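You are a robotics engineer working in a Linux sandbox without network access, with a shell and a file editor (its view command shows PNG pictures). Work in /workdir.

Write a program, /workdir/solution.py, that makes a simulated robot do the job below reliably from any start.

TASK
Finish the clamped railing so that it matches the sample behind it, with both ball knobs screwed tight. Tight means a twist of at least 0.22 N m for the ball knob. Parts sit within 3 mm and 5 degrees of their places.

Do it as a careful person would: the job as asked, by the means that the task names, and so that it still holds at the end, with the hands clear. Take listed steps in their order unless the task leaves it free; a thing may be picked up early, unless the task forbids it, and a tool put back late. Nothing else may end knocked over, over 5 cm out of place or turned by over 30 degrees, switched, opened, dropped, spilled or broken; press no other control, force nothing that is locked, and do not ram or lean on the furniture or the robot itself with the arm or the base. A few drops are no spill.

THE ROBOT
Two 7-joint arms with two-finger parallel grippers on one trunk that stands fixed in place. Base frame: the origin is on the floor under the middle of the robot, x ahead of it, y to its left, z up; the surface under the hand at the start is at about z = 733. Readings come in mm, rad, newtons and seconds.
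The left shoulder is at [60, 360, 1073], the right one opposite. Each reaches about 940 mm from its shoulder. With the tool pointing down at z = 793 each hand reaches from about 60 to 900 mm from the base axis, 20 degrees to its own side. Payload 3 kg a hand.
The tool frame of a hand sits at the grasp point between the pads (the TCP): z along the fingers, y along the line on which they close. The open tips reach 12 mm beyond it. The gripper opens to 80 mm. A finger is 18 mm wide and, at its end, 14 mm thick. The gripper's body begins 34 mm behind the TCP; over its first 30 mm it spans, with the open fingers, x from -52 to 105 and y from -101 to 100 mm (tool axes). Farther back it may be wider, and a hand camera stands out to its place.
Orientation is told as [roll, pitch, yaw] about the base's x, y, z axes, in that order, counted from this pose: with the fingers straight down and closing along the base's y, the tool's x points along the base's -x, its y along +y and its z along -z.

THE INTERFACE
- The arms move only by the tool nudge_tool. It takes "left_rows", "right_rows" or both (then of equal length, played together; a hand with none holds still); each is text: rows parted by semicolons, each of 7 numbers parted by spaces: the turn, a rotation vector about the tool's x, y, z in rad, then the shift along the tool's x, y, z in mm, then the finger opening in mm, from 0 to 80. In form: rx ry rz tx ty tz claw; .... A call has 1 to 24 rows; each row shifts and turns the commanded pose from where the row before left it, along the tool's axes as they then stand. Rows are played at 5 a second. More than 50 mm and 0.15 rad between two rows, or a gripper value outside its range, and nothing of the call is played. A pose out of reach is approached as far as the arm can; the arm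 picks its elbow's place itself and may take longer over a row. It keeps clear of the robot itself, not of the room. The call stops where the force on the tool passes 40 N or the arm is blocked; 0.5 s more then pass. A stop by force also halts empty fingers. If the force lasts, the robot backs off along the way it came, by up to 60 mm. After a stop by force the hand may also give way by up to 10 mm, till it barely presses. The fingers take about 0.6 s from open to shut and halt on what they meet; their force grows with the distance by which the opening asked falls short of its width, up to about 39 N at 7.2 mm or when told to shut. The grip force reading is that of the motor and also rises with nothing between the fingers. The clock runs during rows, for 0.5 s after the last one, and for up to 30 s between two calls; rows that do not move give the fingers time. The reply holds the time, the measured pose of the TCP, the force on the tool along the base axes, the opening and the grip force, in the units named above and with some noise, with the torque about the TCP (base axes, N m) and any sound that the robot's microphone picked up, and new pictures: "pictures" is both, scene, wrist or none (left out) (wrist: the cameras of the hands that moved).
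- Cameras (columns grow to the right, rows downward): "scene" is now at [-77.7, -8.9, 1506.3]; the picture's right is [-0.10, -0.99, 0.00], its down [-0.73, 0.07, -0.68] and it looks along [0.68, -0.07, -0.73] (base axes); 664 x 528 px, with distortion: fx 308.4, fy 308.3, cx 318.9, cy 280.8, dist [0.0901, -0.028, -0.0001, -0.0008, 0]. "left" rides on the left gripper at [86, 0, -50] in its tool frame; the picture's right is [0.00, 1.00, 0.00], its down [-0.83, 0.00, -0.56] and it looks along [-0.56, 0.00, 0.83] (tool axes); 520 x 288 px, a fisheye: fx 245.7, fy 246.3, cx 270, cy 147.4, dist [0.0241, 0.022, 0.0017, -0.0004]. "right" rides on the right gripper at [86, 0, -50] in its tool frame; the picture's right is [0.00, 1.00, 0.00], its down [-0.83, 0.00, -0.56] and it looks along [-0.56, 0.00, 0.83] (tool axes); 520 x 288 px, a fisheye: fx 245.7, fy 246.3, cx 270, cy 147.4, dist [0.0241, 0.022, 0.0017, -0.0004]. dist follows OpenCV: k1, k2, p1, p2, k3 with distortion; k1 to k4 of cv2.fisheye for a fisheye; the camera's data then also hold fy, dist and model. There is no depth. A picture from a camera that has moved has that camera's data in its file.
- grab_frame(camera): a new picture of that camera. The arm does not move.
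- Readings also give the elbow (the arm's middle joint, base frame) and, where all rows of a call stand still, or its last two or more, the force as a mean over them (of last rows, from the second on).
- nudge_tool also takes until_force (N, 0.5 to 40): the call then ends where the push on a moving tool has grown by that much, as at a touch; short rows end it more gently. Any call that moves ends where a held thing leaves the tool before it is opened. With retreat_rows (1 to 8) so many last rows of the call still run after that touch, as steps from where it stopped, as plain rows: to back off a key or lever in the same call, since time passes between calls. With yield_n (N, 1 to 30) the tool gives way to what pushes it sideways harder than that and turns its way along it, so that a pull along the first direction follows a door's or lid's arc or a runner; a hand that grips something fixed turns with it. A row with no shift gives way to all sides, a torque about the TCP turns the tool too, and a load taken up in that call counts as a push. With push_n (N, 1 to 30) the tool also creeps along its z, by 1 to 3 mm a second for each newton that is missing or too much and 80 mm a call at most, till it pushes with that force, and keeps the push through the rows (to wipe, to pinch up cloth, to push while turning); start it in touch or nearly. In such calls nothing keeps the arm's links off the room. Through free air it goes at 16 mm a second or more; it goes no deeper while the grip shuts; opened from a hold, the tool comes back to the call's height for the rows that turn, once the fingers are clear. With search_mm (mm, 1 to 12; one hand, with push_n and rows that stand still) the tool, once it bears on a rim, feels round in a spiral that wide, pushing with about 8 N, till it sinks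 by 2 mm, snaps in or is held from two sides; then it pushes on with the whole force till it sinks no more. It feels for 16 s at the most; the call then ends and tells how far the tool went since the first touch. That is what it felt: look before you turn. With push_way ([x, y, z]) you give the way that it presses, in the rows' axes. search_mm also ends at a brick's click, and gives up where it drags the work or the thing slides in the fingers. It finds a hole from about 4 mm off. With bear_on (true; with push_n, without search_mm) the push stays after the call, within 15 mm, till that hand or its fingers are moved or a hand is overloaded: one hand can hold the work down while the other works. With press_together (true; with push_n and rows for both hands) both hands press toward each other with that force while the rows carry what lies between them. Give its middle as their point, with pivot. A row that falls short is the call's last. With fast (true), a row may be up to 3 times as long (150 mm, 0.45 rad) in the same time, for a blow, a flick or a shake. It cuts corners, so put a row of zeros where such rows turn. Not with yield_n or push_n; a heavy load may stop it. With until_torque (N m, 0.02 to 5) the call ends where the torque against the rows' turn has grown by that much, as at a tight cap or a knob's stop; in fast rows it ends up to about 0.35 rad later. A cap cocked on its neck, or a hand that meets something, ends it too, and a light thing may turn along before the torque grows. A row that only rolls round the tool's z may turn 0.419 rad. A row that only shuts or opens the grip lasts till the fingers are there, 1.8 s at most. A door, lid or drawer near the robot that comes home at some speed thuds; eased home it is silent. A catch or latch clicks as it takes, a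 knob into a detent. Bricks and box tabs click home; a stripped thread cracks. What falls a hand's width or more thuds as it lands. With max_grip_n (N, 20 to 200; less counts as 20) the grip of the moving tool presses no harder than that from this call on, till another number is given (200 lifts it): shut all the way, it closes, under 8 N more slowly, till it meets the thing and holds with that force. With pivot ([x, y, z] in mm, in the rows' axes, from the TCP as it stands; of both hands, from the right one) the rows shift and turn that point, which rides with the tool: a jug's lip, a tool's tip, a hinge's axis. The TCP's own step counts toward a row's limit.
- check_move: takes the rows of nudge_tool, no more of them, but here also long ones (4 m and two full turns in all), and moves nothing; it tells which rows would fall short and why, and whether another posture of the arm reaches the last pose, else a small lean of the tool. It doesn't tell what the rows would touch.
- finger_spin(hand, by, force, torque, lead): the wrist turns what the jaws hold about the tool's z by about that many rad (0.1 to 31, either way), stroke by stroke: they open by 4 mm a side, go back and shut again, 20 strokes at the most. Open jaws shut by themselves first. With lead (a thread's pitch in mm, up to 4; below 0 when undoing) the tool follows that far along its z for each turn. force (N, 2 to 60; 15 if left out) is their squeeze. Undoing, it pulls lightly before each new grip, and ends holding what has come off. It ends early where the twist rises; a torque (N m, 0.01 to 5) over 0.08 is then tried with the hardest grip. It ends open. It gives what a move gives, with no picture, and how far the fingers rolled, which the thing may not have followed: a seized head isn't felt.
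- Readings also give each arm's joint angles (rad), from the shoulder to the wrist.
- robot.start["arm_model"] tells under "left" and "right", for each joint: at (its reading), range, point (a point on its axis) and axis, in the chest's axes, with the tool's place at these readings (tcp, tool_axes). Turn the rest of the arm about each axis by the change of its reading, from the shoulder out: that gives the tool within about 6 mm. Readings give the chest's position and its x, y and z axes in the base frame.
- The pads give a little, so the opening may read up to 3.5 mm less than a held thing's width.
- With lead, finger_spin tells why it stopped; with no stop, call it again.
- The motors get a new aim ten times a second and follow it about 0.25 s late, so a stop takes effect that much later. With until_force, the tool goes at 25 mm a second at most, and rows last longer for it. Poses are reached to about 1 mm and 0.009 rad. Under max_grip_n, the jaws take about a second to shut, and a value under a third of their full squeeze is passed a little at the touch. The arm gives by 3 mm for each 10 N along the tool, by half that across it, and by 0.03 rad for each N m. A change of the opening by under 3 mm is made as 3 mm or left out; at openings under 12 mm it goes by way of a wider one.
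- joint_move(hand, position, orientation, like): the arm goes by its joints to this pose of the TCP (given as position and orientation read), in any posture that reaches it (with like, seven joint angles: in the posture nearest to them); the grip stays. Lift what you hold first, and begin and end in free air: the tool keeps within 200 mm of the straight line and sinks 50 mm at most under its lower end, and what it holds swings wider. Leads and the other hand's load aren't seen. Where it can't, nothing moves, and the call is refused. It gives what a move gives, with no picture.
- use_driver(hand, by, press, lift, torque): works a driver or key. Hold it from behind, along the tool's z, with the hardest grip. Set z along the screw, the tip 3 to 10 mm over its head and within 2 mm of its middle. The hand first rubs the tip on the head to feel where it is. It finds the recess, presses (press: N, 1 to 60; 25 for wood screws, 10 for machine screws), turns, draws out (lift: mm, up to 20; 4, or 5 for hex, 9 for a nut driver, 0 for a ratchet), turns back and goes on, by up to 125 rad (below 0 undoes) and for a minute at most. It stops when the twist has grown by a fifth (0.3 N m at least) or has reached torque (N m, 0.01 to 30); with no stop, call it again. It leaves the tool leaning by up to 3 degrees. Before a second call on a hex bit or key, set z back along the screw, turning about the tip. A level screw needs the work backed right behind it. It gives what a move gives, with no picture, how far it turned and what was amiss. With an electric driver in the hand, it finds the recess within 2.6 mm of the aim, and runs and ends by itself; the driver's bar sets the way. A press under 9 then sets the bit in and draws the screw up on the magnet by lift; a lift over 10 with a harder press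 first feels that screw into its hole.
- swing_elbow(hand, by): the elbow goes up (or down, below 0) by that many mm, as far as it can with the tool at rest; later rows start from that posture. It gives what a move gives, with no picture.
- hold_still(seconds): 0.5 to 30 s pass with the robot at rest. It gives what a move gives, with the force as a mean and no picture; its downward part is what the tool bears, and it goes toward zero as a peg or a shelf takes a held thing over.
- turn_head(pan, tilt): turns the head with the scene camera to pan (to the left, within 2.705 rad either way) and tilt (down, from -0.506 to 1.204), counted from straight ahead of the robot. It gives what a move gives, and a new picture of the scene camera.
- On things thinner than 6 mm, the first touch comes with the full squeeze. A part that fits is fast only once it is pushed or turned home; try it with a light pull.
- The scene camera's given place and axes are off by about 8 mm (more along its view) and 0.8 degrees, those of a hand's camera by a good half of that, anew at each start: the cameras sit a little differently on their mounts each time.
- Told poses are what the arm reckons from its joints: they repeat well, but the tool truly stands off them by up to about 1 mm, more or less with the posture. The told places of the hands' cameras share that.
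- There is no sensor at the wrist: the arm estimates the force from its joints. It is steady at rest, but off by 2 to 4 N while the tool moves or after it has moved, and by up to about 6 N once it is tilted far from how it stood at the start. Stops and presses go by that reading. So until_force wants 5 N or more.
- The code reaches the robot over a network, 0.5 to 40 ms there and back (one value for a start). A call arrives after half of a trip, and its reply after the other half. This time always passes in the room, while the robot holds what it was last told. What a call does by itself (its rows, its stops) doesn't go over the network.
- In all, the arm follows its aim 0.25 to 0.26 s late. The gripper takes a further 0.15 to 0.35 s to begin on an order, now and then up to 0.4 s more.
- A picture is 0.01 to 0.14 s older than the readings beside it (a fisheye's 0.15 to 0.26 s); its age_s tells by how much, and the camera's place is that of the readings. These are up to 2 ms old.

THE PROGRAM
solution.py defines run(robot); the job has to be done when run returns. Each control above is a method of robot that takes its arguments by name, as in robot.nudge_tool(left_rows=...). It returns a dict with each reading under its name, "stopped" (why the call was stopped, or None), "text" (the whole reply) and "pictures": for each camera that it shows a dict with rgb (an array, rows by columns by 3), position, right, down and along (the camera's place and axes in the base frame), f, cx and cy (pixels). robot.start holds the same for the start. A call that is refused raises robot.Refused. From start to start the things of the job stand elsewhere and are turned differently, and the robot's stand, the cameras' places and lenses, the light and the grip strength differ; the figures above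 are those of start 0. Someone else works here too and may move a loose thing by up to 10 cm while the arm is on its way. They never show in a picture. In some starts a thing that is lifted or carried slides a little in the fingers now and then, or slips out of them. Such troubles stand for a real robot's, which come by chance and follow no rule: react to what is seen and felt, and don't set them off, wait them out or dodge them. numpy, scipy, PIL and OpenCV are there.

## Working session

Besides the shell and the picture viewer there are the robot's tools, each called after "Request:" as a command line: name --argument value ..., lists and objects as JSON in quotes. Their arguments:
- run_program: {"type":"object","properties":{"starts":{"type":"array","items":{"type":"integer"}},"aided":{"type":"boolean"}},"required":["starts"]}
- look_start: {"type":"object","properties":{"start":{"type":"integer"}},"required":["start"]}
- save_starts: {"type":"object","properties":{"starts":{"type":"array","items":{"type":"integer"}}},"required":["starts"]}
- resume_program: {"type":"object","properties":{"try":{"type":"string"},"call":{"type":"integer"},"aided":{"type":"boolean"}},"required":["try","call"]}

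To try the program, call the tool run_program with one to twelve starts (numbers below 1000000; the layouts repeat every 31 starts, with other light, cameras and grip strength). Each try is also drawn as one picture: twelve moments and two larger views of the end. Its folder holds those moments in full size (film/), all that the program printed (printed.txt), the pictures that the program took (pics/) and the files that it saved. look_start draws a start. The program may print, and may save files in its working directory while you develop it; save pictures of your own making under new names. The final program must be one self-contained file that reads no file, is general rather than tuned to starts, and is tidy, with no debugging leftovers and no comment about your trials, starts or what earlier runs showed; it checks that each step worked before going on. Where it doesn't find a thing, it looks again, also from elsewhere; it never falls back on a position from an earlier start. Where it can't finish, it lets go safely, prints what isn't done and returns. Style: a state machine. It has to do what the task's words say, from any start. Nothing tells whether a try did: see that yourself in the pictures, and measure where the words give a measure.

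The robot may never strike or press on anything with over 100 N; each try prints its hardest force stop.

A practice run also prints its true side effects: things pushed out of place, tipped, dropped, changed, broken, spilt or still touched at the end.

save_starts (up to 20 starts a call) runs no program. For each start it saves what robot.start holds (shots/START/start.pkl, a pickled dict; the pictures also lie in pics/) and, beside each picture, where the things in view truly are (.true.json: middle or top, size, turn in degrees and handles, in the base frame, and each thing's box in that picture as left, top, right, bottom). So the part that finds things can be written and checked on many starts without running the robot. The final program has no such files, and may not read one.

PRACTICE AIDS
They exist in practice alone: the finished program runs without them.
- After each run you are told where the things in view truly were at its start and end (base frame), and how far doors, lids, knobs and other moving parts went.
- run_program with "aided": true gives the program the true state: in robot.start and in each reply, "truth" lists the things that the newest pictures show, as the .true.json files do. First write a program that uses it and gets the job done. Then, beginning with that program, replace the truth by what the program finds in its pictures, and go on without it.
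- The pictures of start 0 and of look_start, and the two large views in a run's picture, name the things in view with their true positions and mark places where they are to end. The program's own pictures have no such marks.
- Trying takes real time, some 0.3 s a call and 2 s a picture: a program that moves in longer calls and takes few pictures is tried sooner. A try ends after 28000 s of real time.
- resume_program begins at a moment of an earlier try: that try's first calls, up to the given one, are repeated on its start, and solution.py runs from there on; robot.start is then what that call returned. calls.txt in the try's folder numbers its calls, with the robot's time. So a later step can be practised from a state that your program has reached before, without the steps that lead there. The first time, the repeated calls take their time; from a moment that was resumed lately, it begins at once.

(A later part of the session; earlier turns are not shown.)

```bash
cd /workdir; wc -l dev/src/*.py; cat dev/build.py; cat dev/src/tail_log.py 2>/dev/null || cat dev/tail_log.py
```

```text
    95 dev/src/01_base.py
   206 dev/src/02_shapes.py
   252 dev/src/03_view.py
   212 dev/src/04_find.py
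   198 dev/src/05_arm.py
   249 dev/src/06_grips.py
   198 dev/src/07_rig.py
   143 dev/src/08_scene.py
   105 dev/src/09_tactics.py
   368 dev/src/10_job.py
  2026 total
import glob,sys
def source(dev=None):
    s='\n\n'.join(open(f).read().rstrip('\n')+'\n' for f in sorted(glob.glob('/workdir/dev/src/*.py')))
    for d in dev or []: s+='\n\n'+open(f'/workdir/dev/{d}.py').read()
    return s
if __name__=='__main__':
    s=source(sys.argv[1:]); compile(s,'solution.py','exec'); open('/workdir/solution.py','w').write(s); print(len(s.split('\n')),'lines')
import pickle as _pk, time as _tm
np.set_printoptions(suppress=True,linewidth=200,precision=1)
_LOG=[]; _V=[]; _J={}
def _log(*a):
    t=_J['job'].rig.readings.get('time_s',0) if 'job' in _J else 0
    with open('log.txt','a') as f: f.write(f"[{t:.0f}s c{_J.get('calls',0)}] "+' '.join(str(x) for x in a)+'\n')
def _gs(h): return f"{h.hand[0]}({h.grip.along},{np.degrees(h.grip.pitch):.0f},t{np.degrees(np.arcsin(h.tool[2,1])):.0f})o{h.opening:.0f}s{h.score:.1f}"
_NAMES={FRAME:'FRAME',SAMPLE:'SAMPLE',VASE:'VASE',BOBBIN:'BOBBIN',KNOB:'KNOB',RAIL:'RAIL',LONG_RACK:'LONG_RACK',SHORT_RACK:'SHORT_RACK'}
_call=Rig.call
def _call2(self,control,**a):
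    _J['calls']=_J.get('calls',0)+1
    r=_call(self,control,**a)
    if r.get('stopped') or control=='finger_spin' or r.get('sound') or r.get('sounds'):
        h=a.get('hand') or ('left' if 'left_rows' in a else 'right')
        _log('   ',control,h,{k:v for k,v in a.items() if 'rows' not in k and k!='hand'},'->',r.get('stopped'),np.array(r[h+'_position']),'F',np.array(r[h+'_contact_force']),'w',r[h+'_gripper_width'],r.get('fingers rolled',''),r.get('sound',''),r.get('sounds',''))
    return r
Rig.call=_call2
_view=Rig.view
def _view2(self,name,picture):
    v=_view(self,name,picture); v.index=len(_V)
    _V.append((name,{k:x for k,x in picture.items() if k!='rgb'},cv2.imencode('.png',np.asarray(picture['rgb']))[1],v.told,v.robot_boxes)); return v
Rig.view=_view2
_FITS=[]
_fit=fit_shape
def fit_shape(shape,guess,views,boxes,prior,*a,**k):
    f=_fit(shape,guess,views,boxes,prior,*a,**k)
    import sys; who=sys._getframe(1).f_code.co_name
    if who in('refit','measure','confirm','frame_in','calibrate'):
        _FITS.append((_NAMES[shape],guess,f.pose,[v.index for v in views],boxes))
        _log(f'      fit#{len(_FITS)-1}',who,_NAMES[shape],[v.index for v in views],f'sup {f.support:.2f} n {f.count} err {f.error:.1f} moved',place(f.pose)-place(guess),f'{apart(shape,f.pose,guess):.1f}')
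    return f
_gone=Scene.gone
def _gone2(self,thing,views):
    g=_gone(self,thing,views)
    if g: _FITS.append((_NAMES[thing.shape],thing.pose,thing.pose,[v.index for v in views],solids(self.things(thing)))); _log(f'      GONE fit#{len(_FITS)-1}',thing.shape.name,place(thing.pose),[v.index for v in views])
    return g
Scene.gone=_gone2
_glide=Rig.glide
def _glide2(self,hand,goal,*a,**k):
    import sys; r=_glide(self,hand,goal,*a,**k)
    if sys._getframe(1).f_code.co_name=='shove': _log('      glide',place(goal),'at',place(self.tool(hand)),'F',self.force(hand))
    return r
Rig.glide=_glide2
_lower=Job.lower
def _lower2(self,*a):
    r=_lower(self,*a); _log('    lower ->',round(r,1)); return r
Job.lower=_lower2
def run(robot):
    job=_J['job']=Job(robot); state=job.study; states=[]
    try:
        while state:
            n=state.__name__; st=job.step; t0=_tm.process_time()
            _log(n.upper(),*((st.part.shape.name,place(st.part.pose),_gs(st.hold),'seat' if st.seat else '',st.stroke if st.stroke is not None else '') if st and n in('pick','shove','fit','lay_down') else ()))
            sc=job.scene; states.append((n,_J.get('calls',0),sc.frame,[(_NAMES[t.shape],t.pose) for t in sc.fixtures],[(_NAMES[t.shape],t.pose,t.laid) for t in sc.loose],[(s.part is not None,s.tight) for s in sc.seats],{k:x for k,x in job.rig.readings.items() if k not in('pictures','text')}))
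            try: state=state()
            except Setback as e: _log('SETBACK',e); state=job.recover(e)
            if _tm.process_time()-t0>15: _log(f'    cpu {_tm.process_time()-t0:.0f}')
    finally:
        _pk.dump({'views':_V,'fits':_FITS,'states':states,'cams':{n:(c.white,c.offset) for n,c in job.rig.cameras.items()},'start':robot.start},open('dump.pkl','wb'))
```

```bash
cd /workdir/dev/src; cat 01*.py 02*.py 03*.py
```

```text
"""Finish a clamped railing so that it matches the sample behind it.

The robot finds the frame, calibrates its cameras on it, reads the order of the balusters from the
sample and finds the loose parts. Each part is then picked and taken to its place. A part that no
grip takes there directly is first laid down where one does. Lengths are mm, angles rad, and poses
4 x 4 matrices in the base frame.
"""
import itertools
from dataclasses import dataclass, field, replace

import cv2
import numpy as np
from scipy.spatial import ConvexHull
from scipy.spatial.transform import Rotation

HANDS = ("left", "right")
TABLE = 733.0
UP = np.array([0.0, 0.0, 1.0])
TOOL_DOWN = np.diag([-1.0, 1.0, -1.0])


class Setback(Exception):
    """A step did not work; the job goes on from a new look at the table."""


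def other_hand(hand):
    return HANDS[hand == "left"]


# ---------------------------------------------------------------- geometry

def unit(v):
    return v / (np.linalg.norm(v, axis=-1, keepdims=True) + 1e-12)


def turn(vector):
    vector = np.asarray(vector, float)
    return Rotation.from_rotvec(vector.reshape(-1, 3)).as_matrix().reshape(vector.shape + (3,))


def turn_vector(matrix):
    return Rotation.from_matrix(matrix.reshape(-1, 3, 3)).as_rotvec().reshape(matrix.shape[:-1])


def yawed(angle):
    return turn(np.multiply.outer(angle, UP))


def wrapped(angle):
    return (angle + np.pi) % (2 * np.pi) - np.pi


def angle_between(a, b):
    return np.arctan2(np.linalg.norm(np.cross(a, b), axis=-1), np.sum(a * b, axis=-1))


def shortest_turn(a, b):
    """The rotation vector that takes direction a to direction b."""
    return unit(np.cross(a, b)) * angle_between(a, b)[..., None]


def pose(position=(0, 0, 0), rotation=np.eye(3)):
    position = np.asarray(position, float)
    out = np.zeros(np.broadcast_shapes(position.shape[:-1], rotation.shape[:-2]) + (4, 4))
    out[..., :3, :3], out[..., :3, 3], out[..., 3, 3] = rotation, position, 1
    return out


def place(poses):
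    return poses[..., :3, 3]


def axes(poses):
    return poses[..., :3, :3]


def inverse(poses):
    return np.linalg.inv(poses)


def shifted(poses, offset):
    return pose(place(poses) + offset, axes(poses))


def carried(poses, points):
    """Points given in the axes of one or many poses, in the outer frame."""
    return points @ np.swapaxes(axes(poses), -1, -2) + place(poses)[..., None, :]


def grid(*ranges):
    return np.stack(np.meshgrid(*ranges, indexing="ij"), -1).reshape(-1, len(ranges)).astype(float)


def ramp(value, low, high):
    return np.clip((value - low) / (high - low), 0, 1)
# ---------------------------------------------------------------- shapes of the things

class Piece:
    """A convex solid of one colour, with points along its edges and the two faces that meet there."""

    def __init__(self, corners, colour, spacing):
        self.corners, self.colour = corners, colour
        self.low, self.high = corners.min(0), corners.max(0)
        hull = ConvexHull(corners)
        self.planes = np.unique(hull.equations.round(5), axis=0)
        rows = []
        for face, (normal, others) in enumerate(zip(hull.equations[:, :3], hull.neighbors)):
            for side, other in enumerate(others):
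                if other > face and normal @ hull.equations[other, :3] < 0.9999:
                    a, b = corners[np.delete(hull.simplices[face], side)]
                    count = max(1, round(np.linalg.norm(b - a) / spacing))
                    for share in (np.arange(count) + 0.5) / count:
                        rows.append([a + share * (b - a), unit(b - a), normal, hull.equations[other, :3]])
        self.edges = np.array(rows)


def block(low, high, colour, spacing=6.0):
    return Piece(grid(*zip(low, high)), colour, spacing)


def turned(profile, colour, x=0.0, z=0.0):
    """A solid of revolution about the z axis from (height, radius) pairs."""
    ring = np.linspace(0, 2 * np.pi, 20, endpoint=False)
    corners = [[x + 1.006 * r * np.cos(a), 1.006 * r * np.sin(a), z + s] for s, r in profile for a in ring]
    return Piece(np.array(corners), colour, 3.5)


def mirrored(profile):
    return [(-s, r) for s, r in profile]


class Shape:
    """A union of convex pieces; holes are (x, y, z, radius) in faces that look along z."""

    def __init__(self, name, pieces, holes=(), round_=False):
        self.name, self.pieces, self.round = name, pieces, round_
        self.holes = np.array(holes, float).reshape(-1, 4)
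        self.edges = np.concatenate([p.edges for p in pieces])
        self.edge_colours = np.concatenate([[p.colour] * len(p.edges) for p in pieces])
        points = np.concatenate([p.corners for p in pieces] + [self.edges[:, 0]])
        self.skin = points[np.unique(np.round(points / 5), axis=0, return_index=True)[1]]
        self.cloud = points[np.unique(np.round(points / 12), axis=0, return_index=True)[1]]
        self.middles = pose([(p.low + p.high) / 2 for p in pieces])
        self.halves = np.array([(p.high - p.low) / 2 for p in pieces])


TENON = [(75, 7), (86, 7), (89, 4.5)]
COLLAR = [(61, 9), (67, 13), (75, 13)]


def baluster(name, colour, runs):
    ends = [turned(TENON, "pale"), turned(mirrored(TENON), "pale")]
    return Shape(name, ends + [turned(run, colour) for run in runs + [COLLAR, mirrored(COLLAR)]], round_=True)


VASE = baluster("brown baluster", "brown", [
    [(-61, 8.5), (-50, 13.5), (-40, 16), (-31, 17), (-15, 15), (0, 12.3), (15, 9.5)],
    [(15, 9.5), (30, 7.8)], [(30, 7.8), (47, 7)], [(47, 7), (56, 11.5), (61, 9)]])
BOBBIN_HALF = [[(16, 9), (22, 13), (28, 8)], [(28, 8), (55, 8), (61, 9)]]
BOBBIN = baluster("teal baluster", "teal", BOBBIN_HALF + [mirrored(run) for run in BOBBIN_HALF]
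                  + [[(-16, 9), (-8, 14), (8, 14), (16, 9)]])
BALL = [(0.5 + 19.6 * np.sin(a), 19.6 * np.cos(a)) for a in np.radians(np.arange(-63, 82, 18))] + [(20, 0.5)]
KNOB = Shape("ball knob", [turned(BALL, "brown"), turned([(-28, 15.9), (-24, 15.9), (-17, 9.5)], "brown")], round_=True)
KNOB_BASE = 28.0

POST_X, SLOT_X = 178.0, 56.0 * np.arange(-2, 3)
FRAME_FOOT, POST_TOP, STUD_TOP = 36.0, 150.0, 188.0
RAIL = Shape("top rail", [block((-200, -23, -13), (200, 23, 13), "brown")],
             holes=[(x, 0, 13, 8.5) for x in (-POST_X, POST_X)])


def frame_pieces():
    """Bottom rail and posts, with the origin in the mouth of the middle hole and x along the rail."""
    return [block((-200, -25, -FRAME_FOOT), (200, 25, 0), "brown")] + [
        block((x - 17, -17, 0), (x + 17, 17, POST_TOP), "brown") for x in (-POST_X, POST_X)]


FRAME = Shape("frame", frame_pieces() + [piece for x in (-POST_X, POST_X) for piece in (
    turned([(POST_TOP, 8), (171, 8), (174, 5.5)], "pale", x),
    turned([(174, 4), (STUD_TOP, 4)], "steel", x),
    block((x + np.sign(x) * 22 - 4, -28, -FRAME_FOOT), (x + np.sign(x) * 22 + 4, 28, -2), "steel"),
    block((x + np.sign(x) * 34 - 22, -32, -FRAME_FOOT), (x + np.sign(x) * 34 + 22, 32, 4 - FRAME_FOOT), "steel"))],
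    holes=[(x, 0, 0, 7.2) for x in SLOT_X])
SAMPLE_FOOT = 94.0
SAMPLE = Shape("sample", frame_pieces() + [
    block((-200, -23, POST_TOP), (200, 23, 176), "brown"),
    block((-210, -50, -SAMPLE_FOOT), (210, 50, -FRAME_FOOT), "pale"),
    block((-130, -17, 0), (130, 17, POST_TOP), "other")]
    + [turned(BALL, "brown", x, 176 + KNOB_BASE) for x in (-POST_X, POST_X)])
LONG_RACK = Shape("rack", [block((-100, -20, -10), (100, 20, 10), "pale")])
SHORT_RACK = Shape("rack", [block((-65, -20, -10), (65, 20, 10), "pale")])


@dataclass(eq=False)
class Thing:
    shape: Shape
    pose: np.ndarray
    laid: bool = False
    troubles: int = 0


LYING = {VASE: (16.0, -0.04), BOBBIN: (14.0, 0.0), KNOB: (20.0, 0.19)}
STANDING = {BOBBIN: 95.0, KNOB: KNOB_BASE, RAIL: 13.0, LONG_RACK: 10.0, SHORT_RACK: 10.0}


def resting(shape, x, y, yaw, lying):
    """Poses of a thing at rest on the table."""
    height, rise = LYING[shape] if lying else (STANDING[shape], 1.0)
    return pose(np.stack(np.broadcast_arrays(x, y, TABLE + height), -1), yawed(yaw) @ turn([0, -np.arccos(rise), 0]))


@dataclass(eq=False)
class Seat:
    """A part's place in the frame's axes, how high over it the part first touches, and when its turn comes."""
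    shape: Shape
    local: np.ndarray
    entry: float
    stage: int
    part: Thing = None
    tight: bool = False


def railing_seats(pattern):
    """The seats for a pattern of (shape, foot down), in the order of work: vases first, from the posts inward."""
    slots = sorted(zip(SLOT_X, pattern), key=lambda slot: (slot[1][0] is not VASE, -abs(slot[0])))
    return ([Seat(shape, pose([x, 0, 75], turn([0 if foot_down else np.pi, 0, 0])), 14, 0) for x, (shape, foot_down) in slots]
            + [Seat(RAIL, pose([0, 0, POST_TOP + 13]), STUD_TOP - POST_TOP, 1)]
            + [Seat(KNOB, pose([x, 0, POST_TOP + 26 + KNOB_BASE]), 12, 2) for x in (-POST_X, POST_X)])


def aligning(shape, at, goal):
    """The least rigid motion that brings a part to a pose; a round part may end spun about its axis."""
    spin = shortest_turn(at[:3, 2], goal[:3, 2]) if shape.round else turn_vector(axes(goal) @ axes(at).T)
    return pose(place(goal), turn(spin)) @ pose(-place(at))


def apart(shape, at, goal):
    """The farthest that any point of a part is from where it would be at another pose."""
    points = carried(at, shape.cloud)
    return np.linalg.norm(carried(aligning(shape, at, goal), points) - points, axis=1).max()


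def solids(things):
    """The boxes round the pieces of some things, as poses and half sizes."""
    return (np.concatenate([t.pose @ t.shape.middles for t in things] + [np.zeros((0, 4, 4))]),
            np.concatenate([t.shape.halves for t in things] + [np.zeros((0, 3))]))


def joined(*boxes):
    return tuple(np.concatenate(part) for part in zip(*boxes))


def hidden(eyes, points, boxes, margin=1.0):
    """Which lines of sight from the eyes to the points pass through one of the boxes."""
    eyes, points = np.broadcast_arrays(eyes, points)
    back, half = inverse(boxes[0]), boxes[1][:, None] + margin
    start = carried(back, eyes.reshape(-1, 3))
    way = carried(back, points.reshape(-1, 3)) - start
    way[np.abs(way) < 1e-9] = 1e-9
    a, b = (-half - start) / way, (half - start) / way
    enter, leave = np.minimum(a, b).max(-1), np.maximum(a, b).min(-1)
    return ((enter < leave) & (enter < 1) & (leave > 0)).any(0).reshape(points.shape[:-1])


# ---------------------------------------------------------------- shape of a hand, in tool axes

HAND_CAMERA = pose([86, 0, -51], np.array([[0, 1, 0], [-0.827, 0, -0.562], [-0.562, 0, 0.827]]).T)
HAND_BODY = np.array([[(-32, -102, -100), (32, 102, -34)], [(-52, -16, -85), (-26, 16, -48)],
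                      [(32, -14, -85), (106, 14, -34)], [(-48, -55, -165), (48, 55, -100)]], float)


def box_skin(low, high, spacing):
    points = grid(*[np.linspace(a, b, int(np.ceil((b - a) / spacing)) + 1) for a, b in zip(low, high)])
    return points[(np.isclose(points, low) | np.isclose(points, high))[:, :2].any(1) | np.isclose(points[:, 2], high[2])]


def tapered(points):
    """The housing narrows toward the fingers and toward its ends."""
    x, y, z = points.T
    return np.stack([x * (0.67 + ramp(-z, 34, 100) * (0.33 - 0.2 * (y / 102) ** 2)), y * (0.95 + 0.05 * ramp(-z, 34, 50)), z], 1)


BODY_CLOUD = np.concatenate([tapered(box_skin(*HAND_BODY[0], 13))]
                            + [box_skin(low, high, step) for (low, high), step in zip(HAND_BODY[1:], (16, 15, 25))])


def finger_cloud(opening):
    rings = [(12, 9, 14), (2, 9, 14), (-8, 9.5, 16), (-20, 10, 21), (-34, 10.5, 26)]
    return np.array([[x * width, side * (opening / 2 + y * thick), z] for z, width, thick in rings
                     for x in (-1, 0, 1) for y in (0, 0.5, 1) for side in (-1, 1)])


def hand_cloud(opening):
    return np.concatenate([finger_cloud(opening), BODY_CLOUD])


def hand_boxes(tool, opening):
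    """What a hand hides from a camera: the fingers and the body."""
    middles = [(0, side * (opening / 2 + y), z) for side in (-1, 1) for y, z in ((7, 0), (14, -23))] + [(0, 0, -67)]
    halves = [(10, 8, 13), (11, 15, 11)] * 2 + [(32, 102, 33)]
    return tool @ pose(middles), np.array(halves, float)
# ---------------------------------------------------------------- cameras and pictures

@dataclass
class Camera:
    """What is learnt about a camera: the colour of the table in it, and how it sits off its told pose."""
    spread: np.ndarray
    white: np.ndarray = None
    offset: np.ndarray = field(default_factory=lambda: np.zeros(6))
    mount: np.ndarray = field(default_factory=pose)

    def adjust(self, offset):
        self.offset, self.mount = offset, pose(offset[:3], turn(offset[3:]))


def tint(rgb, colour):
    """How much a colour, taken relative to the table's, looks like a material (0 to 1)."""
    logs = np.log(np.maximum(rgb, 0) + 0.02)
    red, yellow = logs[..., 0] - logs[..., 1], logs[..., 1] - logs[..., 2]
    if colour == "brown":
        return ramp(red - 0.45 * yellow, 0.06, 0.14)
    if colour == "teal":
        return ramp(-red, 0.08, 0.22)
    return ramp(red + yellow, 0.2, 0.34) * ramp(red, 0.04, 0.1) * ramp(-red, -0.36, -0.26)


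def told_pose(picture):
    left, _, right = np.linalg.svd(np.array([picture["right"], picture["down"], picture["along"]], float).T)
    return pose(picture["position"], left @ right)


class View:
    """A picture with its camera's pose and lens, and the boxes of the robot that may hide things in it."""

    def __init__(self, picture, told, camera, robot_boxes):
        self.told, self.camera, self.robot_boxes = told, camera, robot_boxes
        self.focal = np.array([picture["f"], picture.get("fy", picture["f"])])
        self.centre = np.array([picture["cx"], picture["cy"]])
        self.dist = np.append(picture.get("dist", []), np.zeros(5))
        self.fisheye = picture.get("model") == "fisheye"
        self.rgb = np.asarray(picture["rgb"], np.float32)
        if camera.white is None:
            table = grid(np.arange(350, 900, 20), np.arange(-500, 500, 20), [TABLE])
            pixels, seen = self.project(table)
            seen &= ~hidden(self.eye, table, robot_boxes, 10)
            camera.white = np.median(self.sample(pixels[seen]), axis=0)
        self.rgb, self.tints = self.rgb / camera.white, {}

    @property
    def pose(self):
        return self.told @ self.camera.mount

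    @property
    def eye(self):
        return place(self.pose)

    def project(self, points):
        """The pixels of points, and which of them lie in the picture."""
        own = self.pose
        x, y, z = np.moveaxis((points - place(own)) @ axes(own), -1, 0)
        k = self.dist
        if self.fisheye:
            radius = np.hypot(x, y) + 1e-9
            angle = np.arctan2(radius, z)
            scale = angle * np.polyval([k[3], k[2], k[1], k[0], 1], angle ** 2) / radius
            flat, ahead = np.stack([x * scale, y * scale], -1), angle < 1.3
        else:
            x, y = x / np.maximum(z, 1), y / np.maximum(z, 1)
            r2 = x * x + y * y
            scale = np.polyval([k[4], k[1], k[0], 1], r2)
            flat = np.stack([x * scale + 2 * k[2] * x * y + k[3] * (r2 + 2 * x * x),
                             y * scale + k[2] * (r2 + 2 * y * y) + 2 * k[3] * x * y], -1)
            ahead = (z > 1) & (r2 < 2)
        pixels = flat * self.focal + self.centre
        size = np.array(self.rgb.shape[1::-1])
        return pixels, ahead & ((pixels > 3) & (pixels < size - 4)).all(-1)

    def sample(self, pixels, image=None):
        """The picture, or an image of its size, between its pixels."""
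        image = self.rgb if image is None else image
        count = pixels[..., 0].size
        flat = np.zeros((count // 1024 + 1, 1024, 2), np.float32)
        flat.reshape(-1, 2)[:count] = np.clip(pixels.reshape(-1, 2), -1, 2000)
        out = cv2.remap(image, flat, None, cv2.INTER_LINEAR, borderMode=cv2.BORDER_REPLICATE)
        return out.reshape((-1,) + image.shape[2:])[:count].reshape(pixels.shape[:-1] + image.shape[2:])

    def tinted(self, colour):
        if colour not in self.tints:
            self.tints[colour] = tint(cv2.GaussianBlur(self.rgb, (0, 0), 0.7), colour).astype(np.float32)
        return self.tints[colour]

    def mm_per_pixel(self, points):
        return np.linalg.norm(points - self.eye, axis=-1) / self.focal[0]


# ---------------------------------------------------------------- fitting a shape to its edges

def outline(shape, eye):
    """Points on a shape's outline and on the rims of its holes, with tangents, outward ways and colours."""
    points, tangents, first, second = np.moveaxis(shape.edges, 1, 0)
    sight = points - eye
    keep = (np.sum(sight * first, 1) * np.sum(sight * second, 1) < 0) & np.isin(shape.edge_colours, list(CHROMA))
    points, tangents, colours = points[keep], tangents[keep], shape.edge_colours[keep]
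    outward = unit(np.cross(tangents, sight[keep]))
    outward *= np.sign(np.sum(outward * (first + second)[keep], 1))[:, None]
    rays = points + outward * (0.6 + 0.004 * np.linalg.norm(sight[keep], axis=1))[:, None] - eye
    free = np.ones(len(points), bool)
    for piece in shape.pieces:
        slope, height = rays @ piece.planes[:, :3].T, piece.planes @ np.append(eye, 1)
        meet = -height / np.where(np.abs(slope) < 1e-9, 1e-9, slope)
        free &= np.where(slope < 0, meet, 0).max(1) > np.where(slope >= 0, meet, np.inf).min(1)
    parts = [(points[free], tangents[free], outward[free], colours[free])]
    ring = yawed(np.linspace(0, 2 * np.pi, 20, endpoint=False))
    for hole in shape.holes:
        if unit(eye - hole[:3])[2] > 0.35:
            rim = hole[:3] + hole[3] * ring[:, :, 0]
            seen = ~hidden(eye, rim + 2 * UP, (shape.middles, shape.halves), 0.5)
            parts.append((rim[seen], ring[seen, :, 1], ring[seen, :, 0], np.full(seen.sum(), "hole")))
    return [np.concatenate(column) for column in zip(*parts)]


CHROMA = {"brown": np.array([1, -1.45, 0.45]), "teal": np.array([-1, 1, 0]), "pale": np.array([0.6, 0, -0.6])}


@dataclass
class Edges:
    """Outline points of a shape in one view and where the picture has an edge beside each."""
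    view: View
    points: np.ndarray
    normals: np.ndarray
    targets: np.ndarray
    weights: np.ndarray
    due: np.ndarray

    def misses(self, at):
        return np.sum((self.view.project(carried(at, self.points))[0] - self.targets) * self.normals, 1)


def find_edges(view, shape, at, boxes, reach):
    """Looks across a shape's outline, reach mm either way, for a step from its colour to another."""
    points, tangents, outward, colours = outline(shape, carried(inverse(at), view.eye[None])[0])
    world = carried(at, points)
    pixels, seen = view.project(world)
    seen[seen] = ~hidden(view.eye, world[seen], joined(boxes, view.robot_boxes))
    points, tangents, outward, colours, world, pixels = (
        column[seen] for column in (points, tangents, outward, colours, world, pixels))
    along = unit(view.project(carried(at, points + 0.1 * tangents))[0] - pixels)
    normals = along[:, ::-1] * [1, -1]
    normals *= np.sign(np.sum(normals * (view.project(carried(at, points + 0.1 * outward))[0] - pixels), 1))[:, None]
    span = np.clip(reach / view.mm_per_pixel(world), 1.5, 24)
    steps = np.arange(-2 * np.ceil(span.max(initial=2)) - 6, 2 * np.ceil(span.max(initial=2)) + 7) / 2
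    lines = pixels[:, None] + steps[:, None] * normals[:, None]
    rgb = sum(view.sample(lines + side * along[:, None]) for side in (-1, 0, 1)) / 3
    count = len(steps) - 12

    def window(*offsets):
        return sum(rgb[:, 6 + k:6 + k + count] for k in offsets) / len(offsets)

    inner, outer, step = window(-5, -4, -3, -2), window(2, 3, 4, 5), window(-2, -1) - window(1, 2)
    gate, strength = np.zeros((2,) + inner.shape[:2])
    for colour in np.unique(colours):
        own = colours == colour
        if colour == "hole":
            gate[own] = ramp(1 - inner[own, :, 0] / (outer[own, :, 0] + 0.01), 0.15, 0.4)
            strength[own] = np.maximum(-step[own, :, 0], 0)
        else:
            gate[own] = ramp(tint(inner[own], colour) - tint(outer[own], colour), 0.15, 0.7)
            strength[own] = np.maximum(step[own] @ CHROMA[colour], 0) + 0.25 * np.abs(step[own].mean(-1))
    offsets = steps[6:-6]
    peak = np.zeros(gate.shape, bool)
    peak[:, 1:-1] = (strength[:, 1:-1] >= strength[:, :-2]) & (strength[:, 1:-1] > strength[:, 2:])
    near = np.abs(offsets) / span[:, None]
    merit = gate * np.sqrt(strength) * peak * np.exp(-0.7 * near ** 2) * (near <= 1)
    best, row = np.clip(merit.argmax(1), 1, count - 2), np.arange(len(points))
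    before, top, after = (strength[row, best + k] for k in (-1, 0, 1))
    found = offsets[best] + 0.25 * np.clip((after - before) / (2 * top - before - after + 1e-9), -1, 1)
    weights = gate[row, best] * (merit[row, best] > 0)
    alike = np.zeros(len(points))
    for colour in set(colours) & set(CHROMA):
        alike[colours == colour] = tint(outer[colours == colour, count // 2], colour)
    behind = hidden(view.eye, world + 600 * unit(world - view.eye), boxes) & (alike > 0.5)
    return Edges(view, points, normals, pixels + found[:, None] * normals, weights, ~behind)


@dataclass
class Fit:
    pose: np.ndarray
    support: float
    count: int
    error: float


def nudged(at, step):
    return pose(place(at) + step[:3], turn(step[3:]) @ axes(at))


def fit_shape(shape, guess, views, boxes, prior, reaches=(12, 7, 4, 2.5), calibrate=()):
    """Moves a shape, and the mounts of the cameras to calibrate, till its outline lies on the edges.

    prior(pose) gives residuals, in standard deviations, for what is known without the pictures.
    """
    at, swell = guess, 0.0
    for reach in reaches:
        found = [e for e in (find_edges(view, shape, at, boxes, reach) for view in views) if len(e.points)]
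        if not found:
            return Fit(guess, 0.0, 0, np.inf)
        scales = np.concatenate([np.clip(0.35 * reach / e.view.mm_per_pixel(carried(at, e.points)), 0.7, 8) for e in found])
        weights = np.concatenate([e.weights / np.sqrt(1 + e.weights.sum() / 60) for e in found])

        def residuals(step):
            mounts = [camera.offset for camera in calibrate]
            for k, camera in enumerate(calibrate):
                camera.adjust(mounts[k] + step[7 + 6 * k:13 + 6 * k])
            moved = nudged(at, step[:6])
            out = np.concatenate([e.misses(moved) + swell + step[6] for e in found]
                                 + [prior(moved), [(swell + step[6]) / 0.15], step[:6] / [30, 30, 30, 0.5, 0.5, 0.5]]
                                 + [camera.offset / camera.spread for camera in calibrate])
            for camera, mount in zip(calibrate, mounts):
                camera.adjust(mount)
            return out

        probes = np.array([0.05] * 3 + [5e-4] * 3 + [0.05] + ([0.05] * 3 + [2e-4] * 3) * len(calibrate))
        base = residuals(0 * probes)
        slopes = np.stack([(residuals(probe) - base) / probe.sum() for probe in np.diag(probes)], 1)
        step, trust = 0 * probes, np.ones(len(base))
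        for loose in (2, 1.5, 1, 1, 1):
            trust[:len(weights)] = weights / (1 + ((base + slopes @ step)[:len(weights)] / (loose * scales)) ** 2) ** 2
            step = -np.linalg.solve((slopes.T * trust) @ slopes, (slopes.T * trust) @ base)
        at, swell = nudged(at, step[:6]), swell + step[6]
        for k, camera in enumerate(calibrate):
            camera.adjust(camera.offset + step[7 + 6 * k:13 + 6 * k])
    good = np.concatenate([e.weights > 0.3 for e in found]) & (np.abs(base + slopes @ step)[:len(weights)] < 1.5 * scales)
    due = good | np.concatenate([e.due for e in found])
    spread = np.linalg.inv((slopes.T * trust) @ slopes)[:3, :3]
    return Fit(at, good.sum() / max(due.sum(), 1), int(good.sum()), float(np.sqrt(np.linalg.eigvalsh(spread)[-1])))


def near_prior(known, shift, twist):
    """A pose lies near a known one, by so many mm along and rad about its own axes."""
    back = inverse(known)

    def prior(at):
        change = back @ at
        return np.concatenate([place(change) / shift, turn_vector(axes(change)) / twist])
    return prior


def level_prior(height, axis_rise=1.0, give=0.7):
    """A thing rests with its origin at this height and its z axis rising by this sine."""
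    def prior(at):
        lean = at[:2, 2] if axis_rise == 1 else [at[2, 2] - axis_rise]
        return np.append(np.divide(lean, 0.006 * give), (at[2, 3] - height) / give)
    return prior
```

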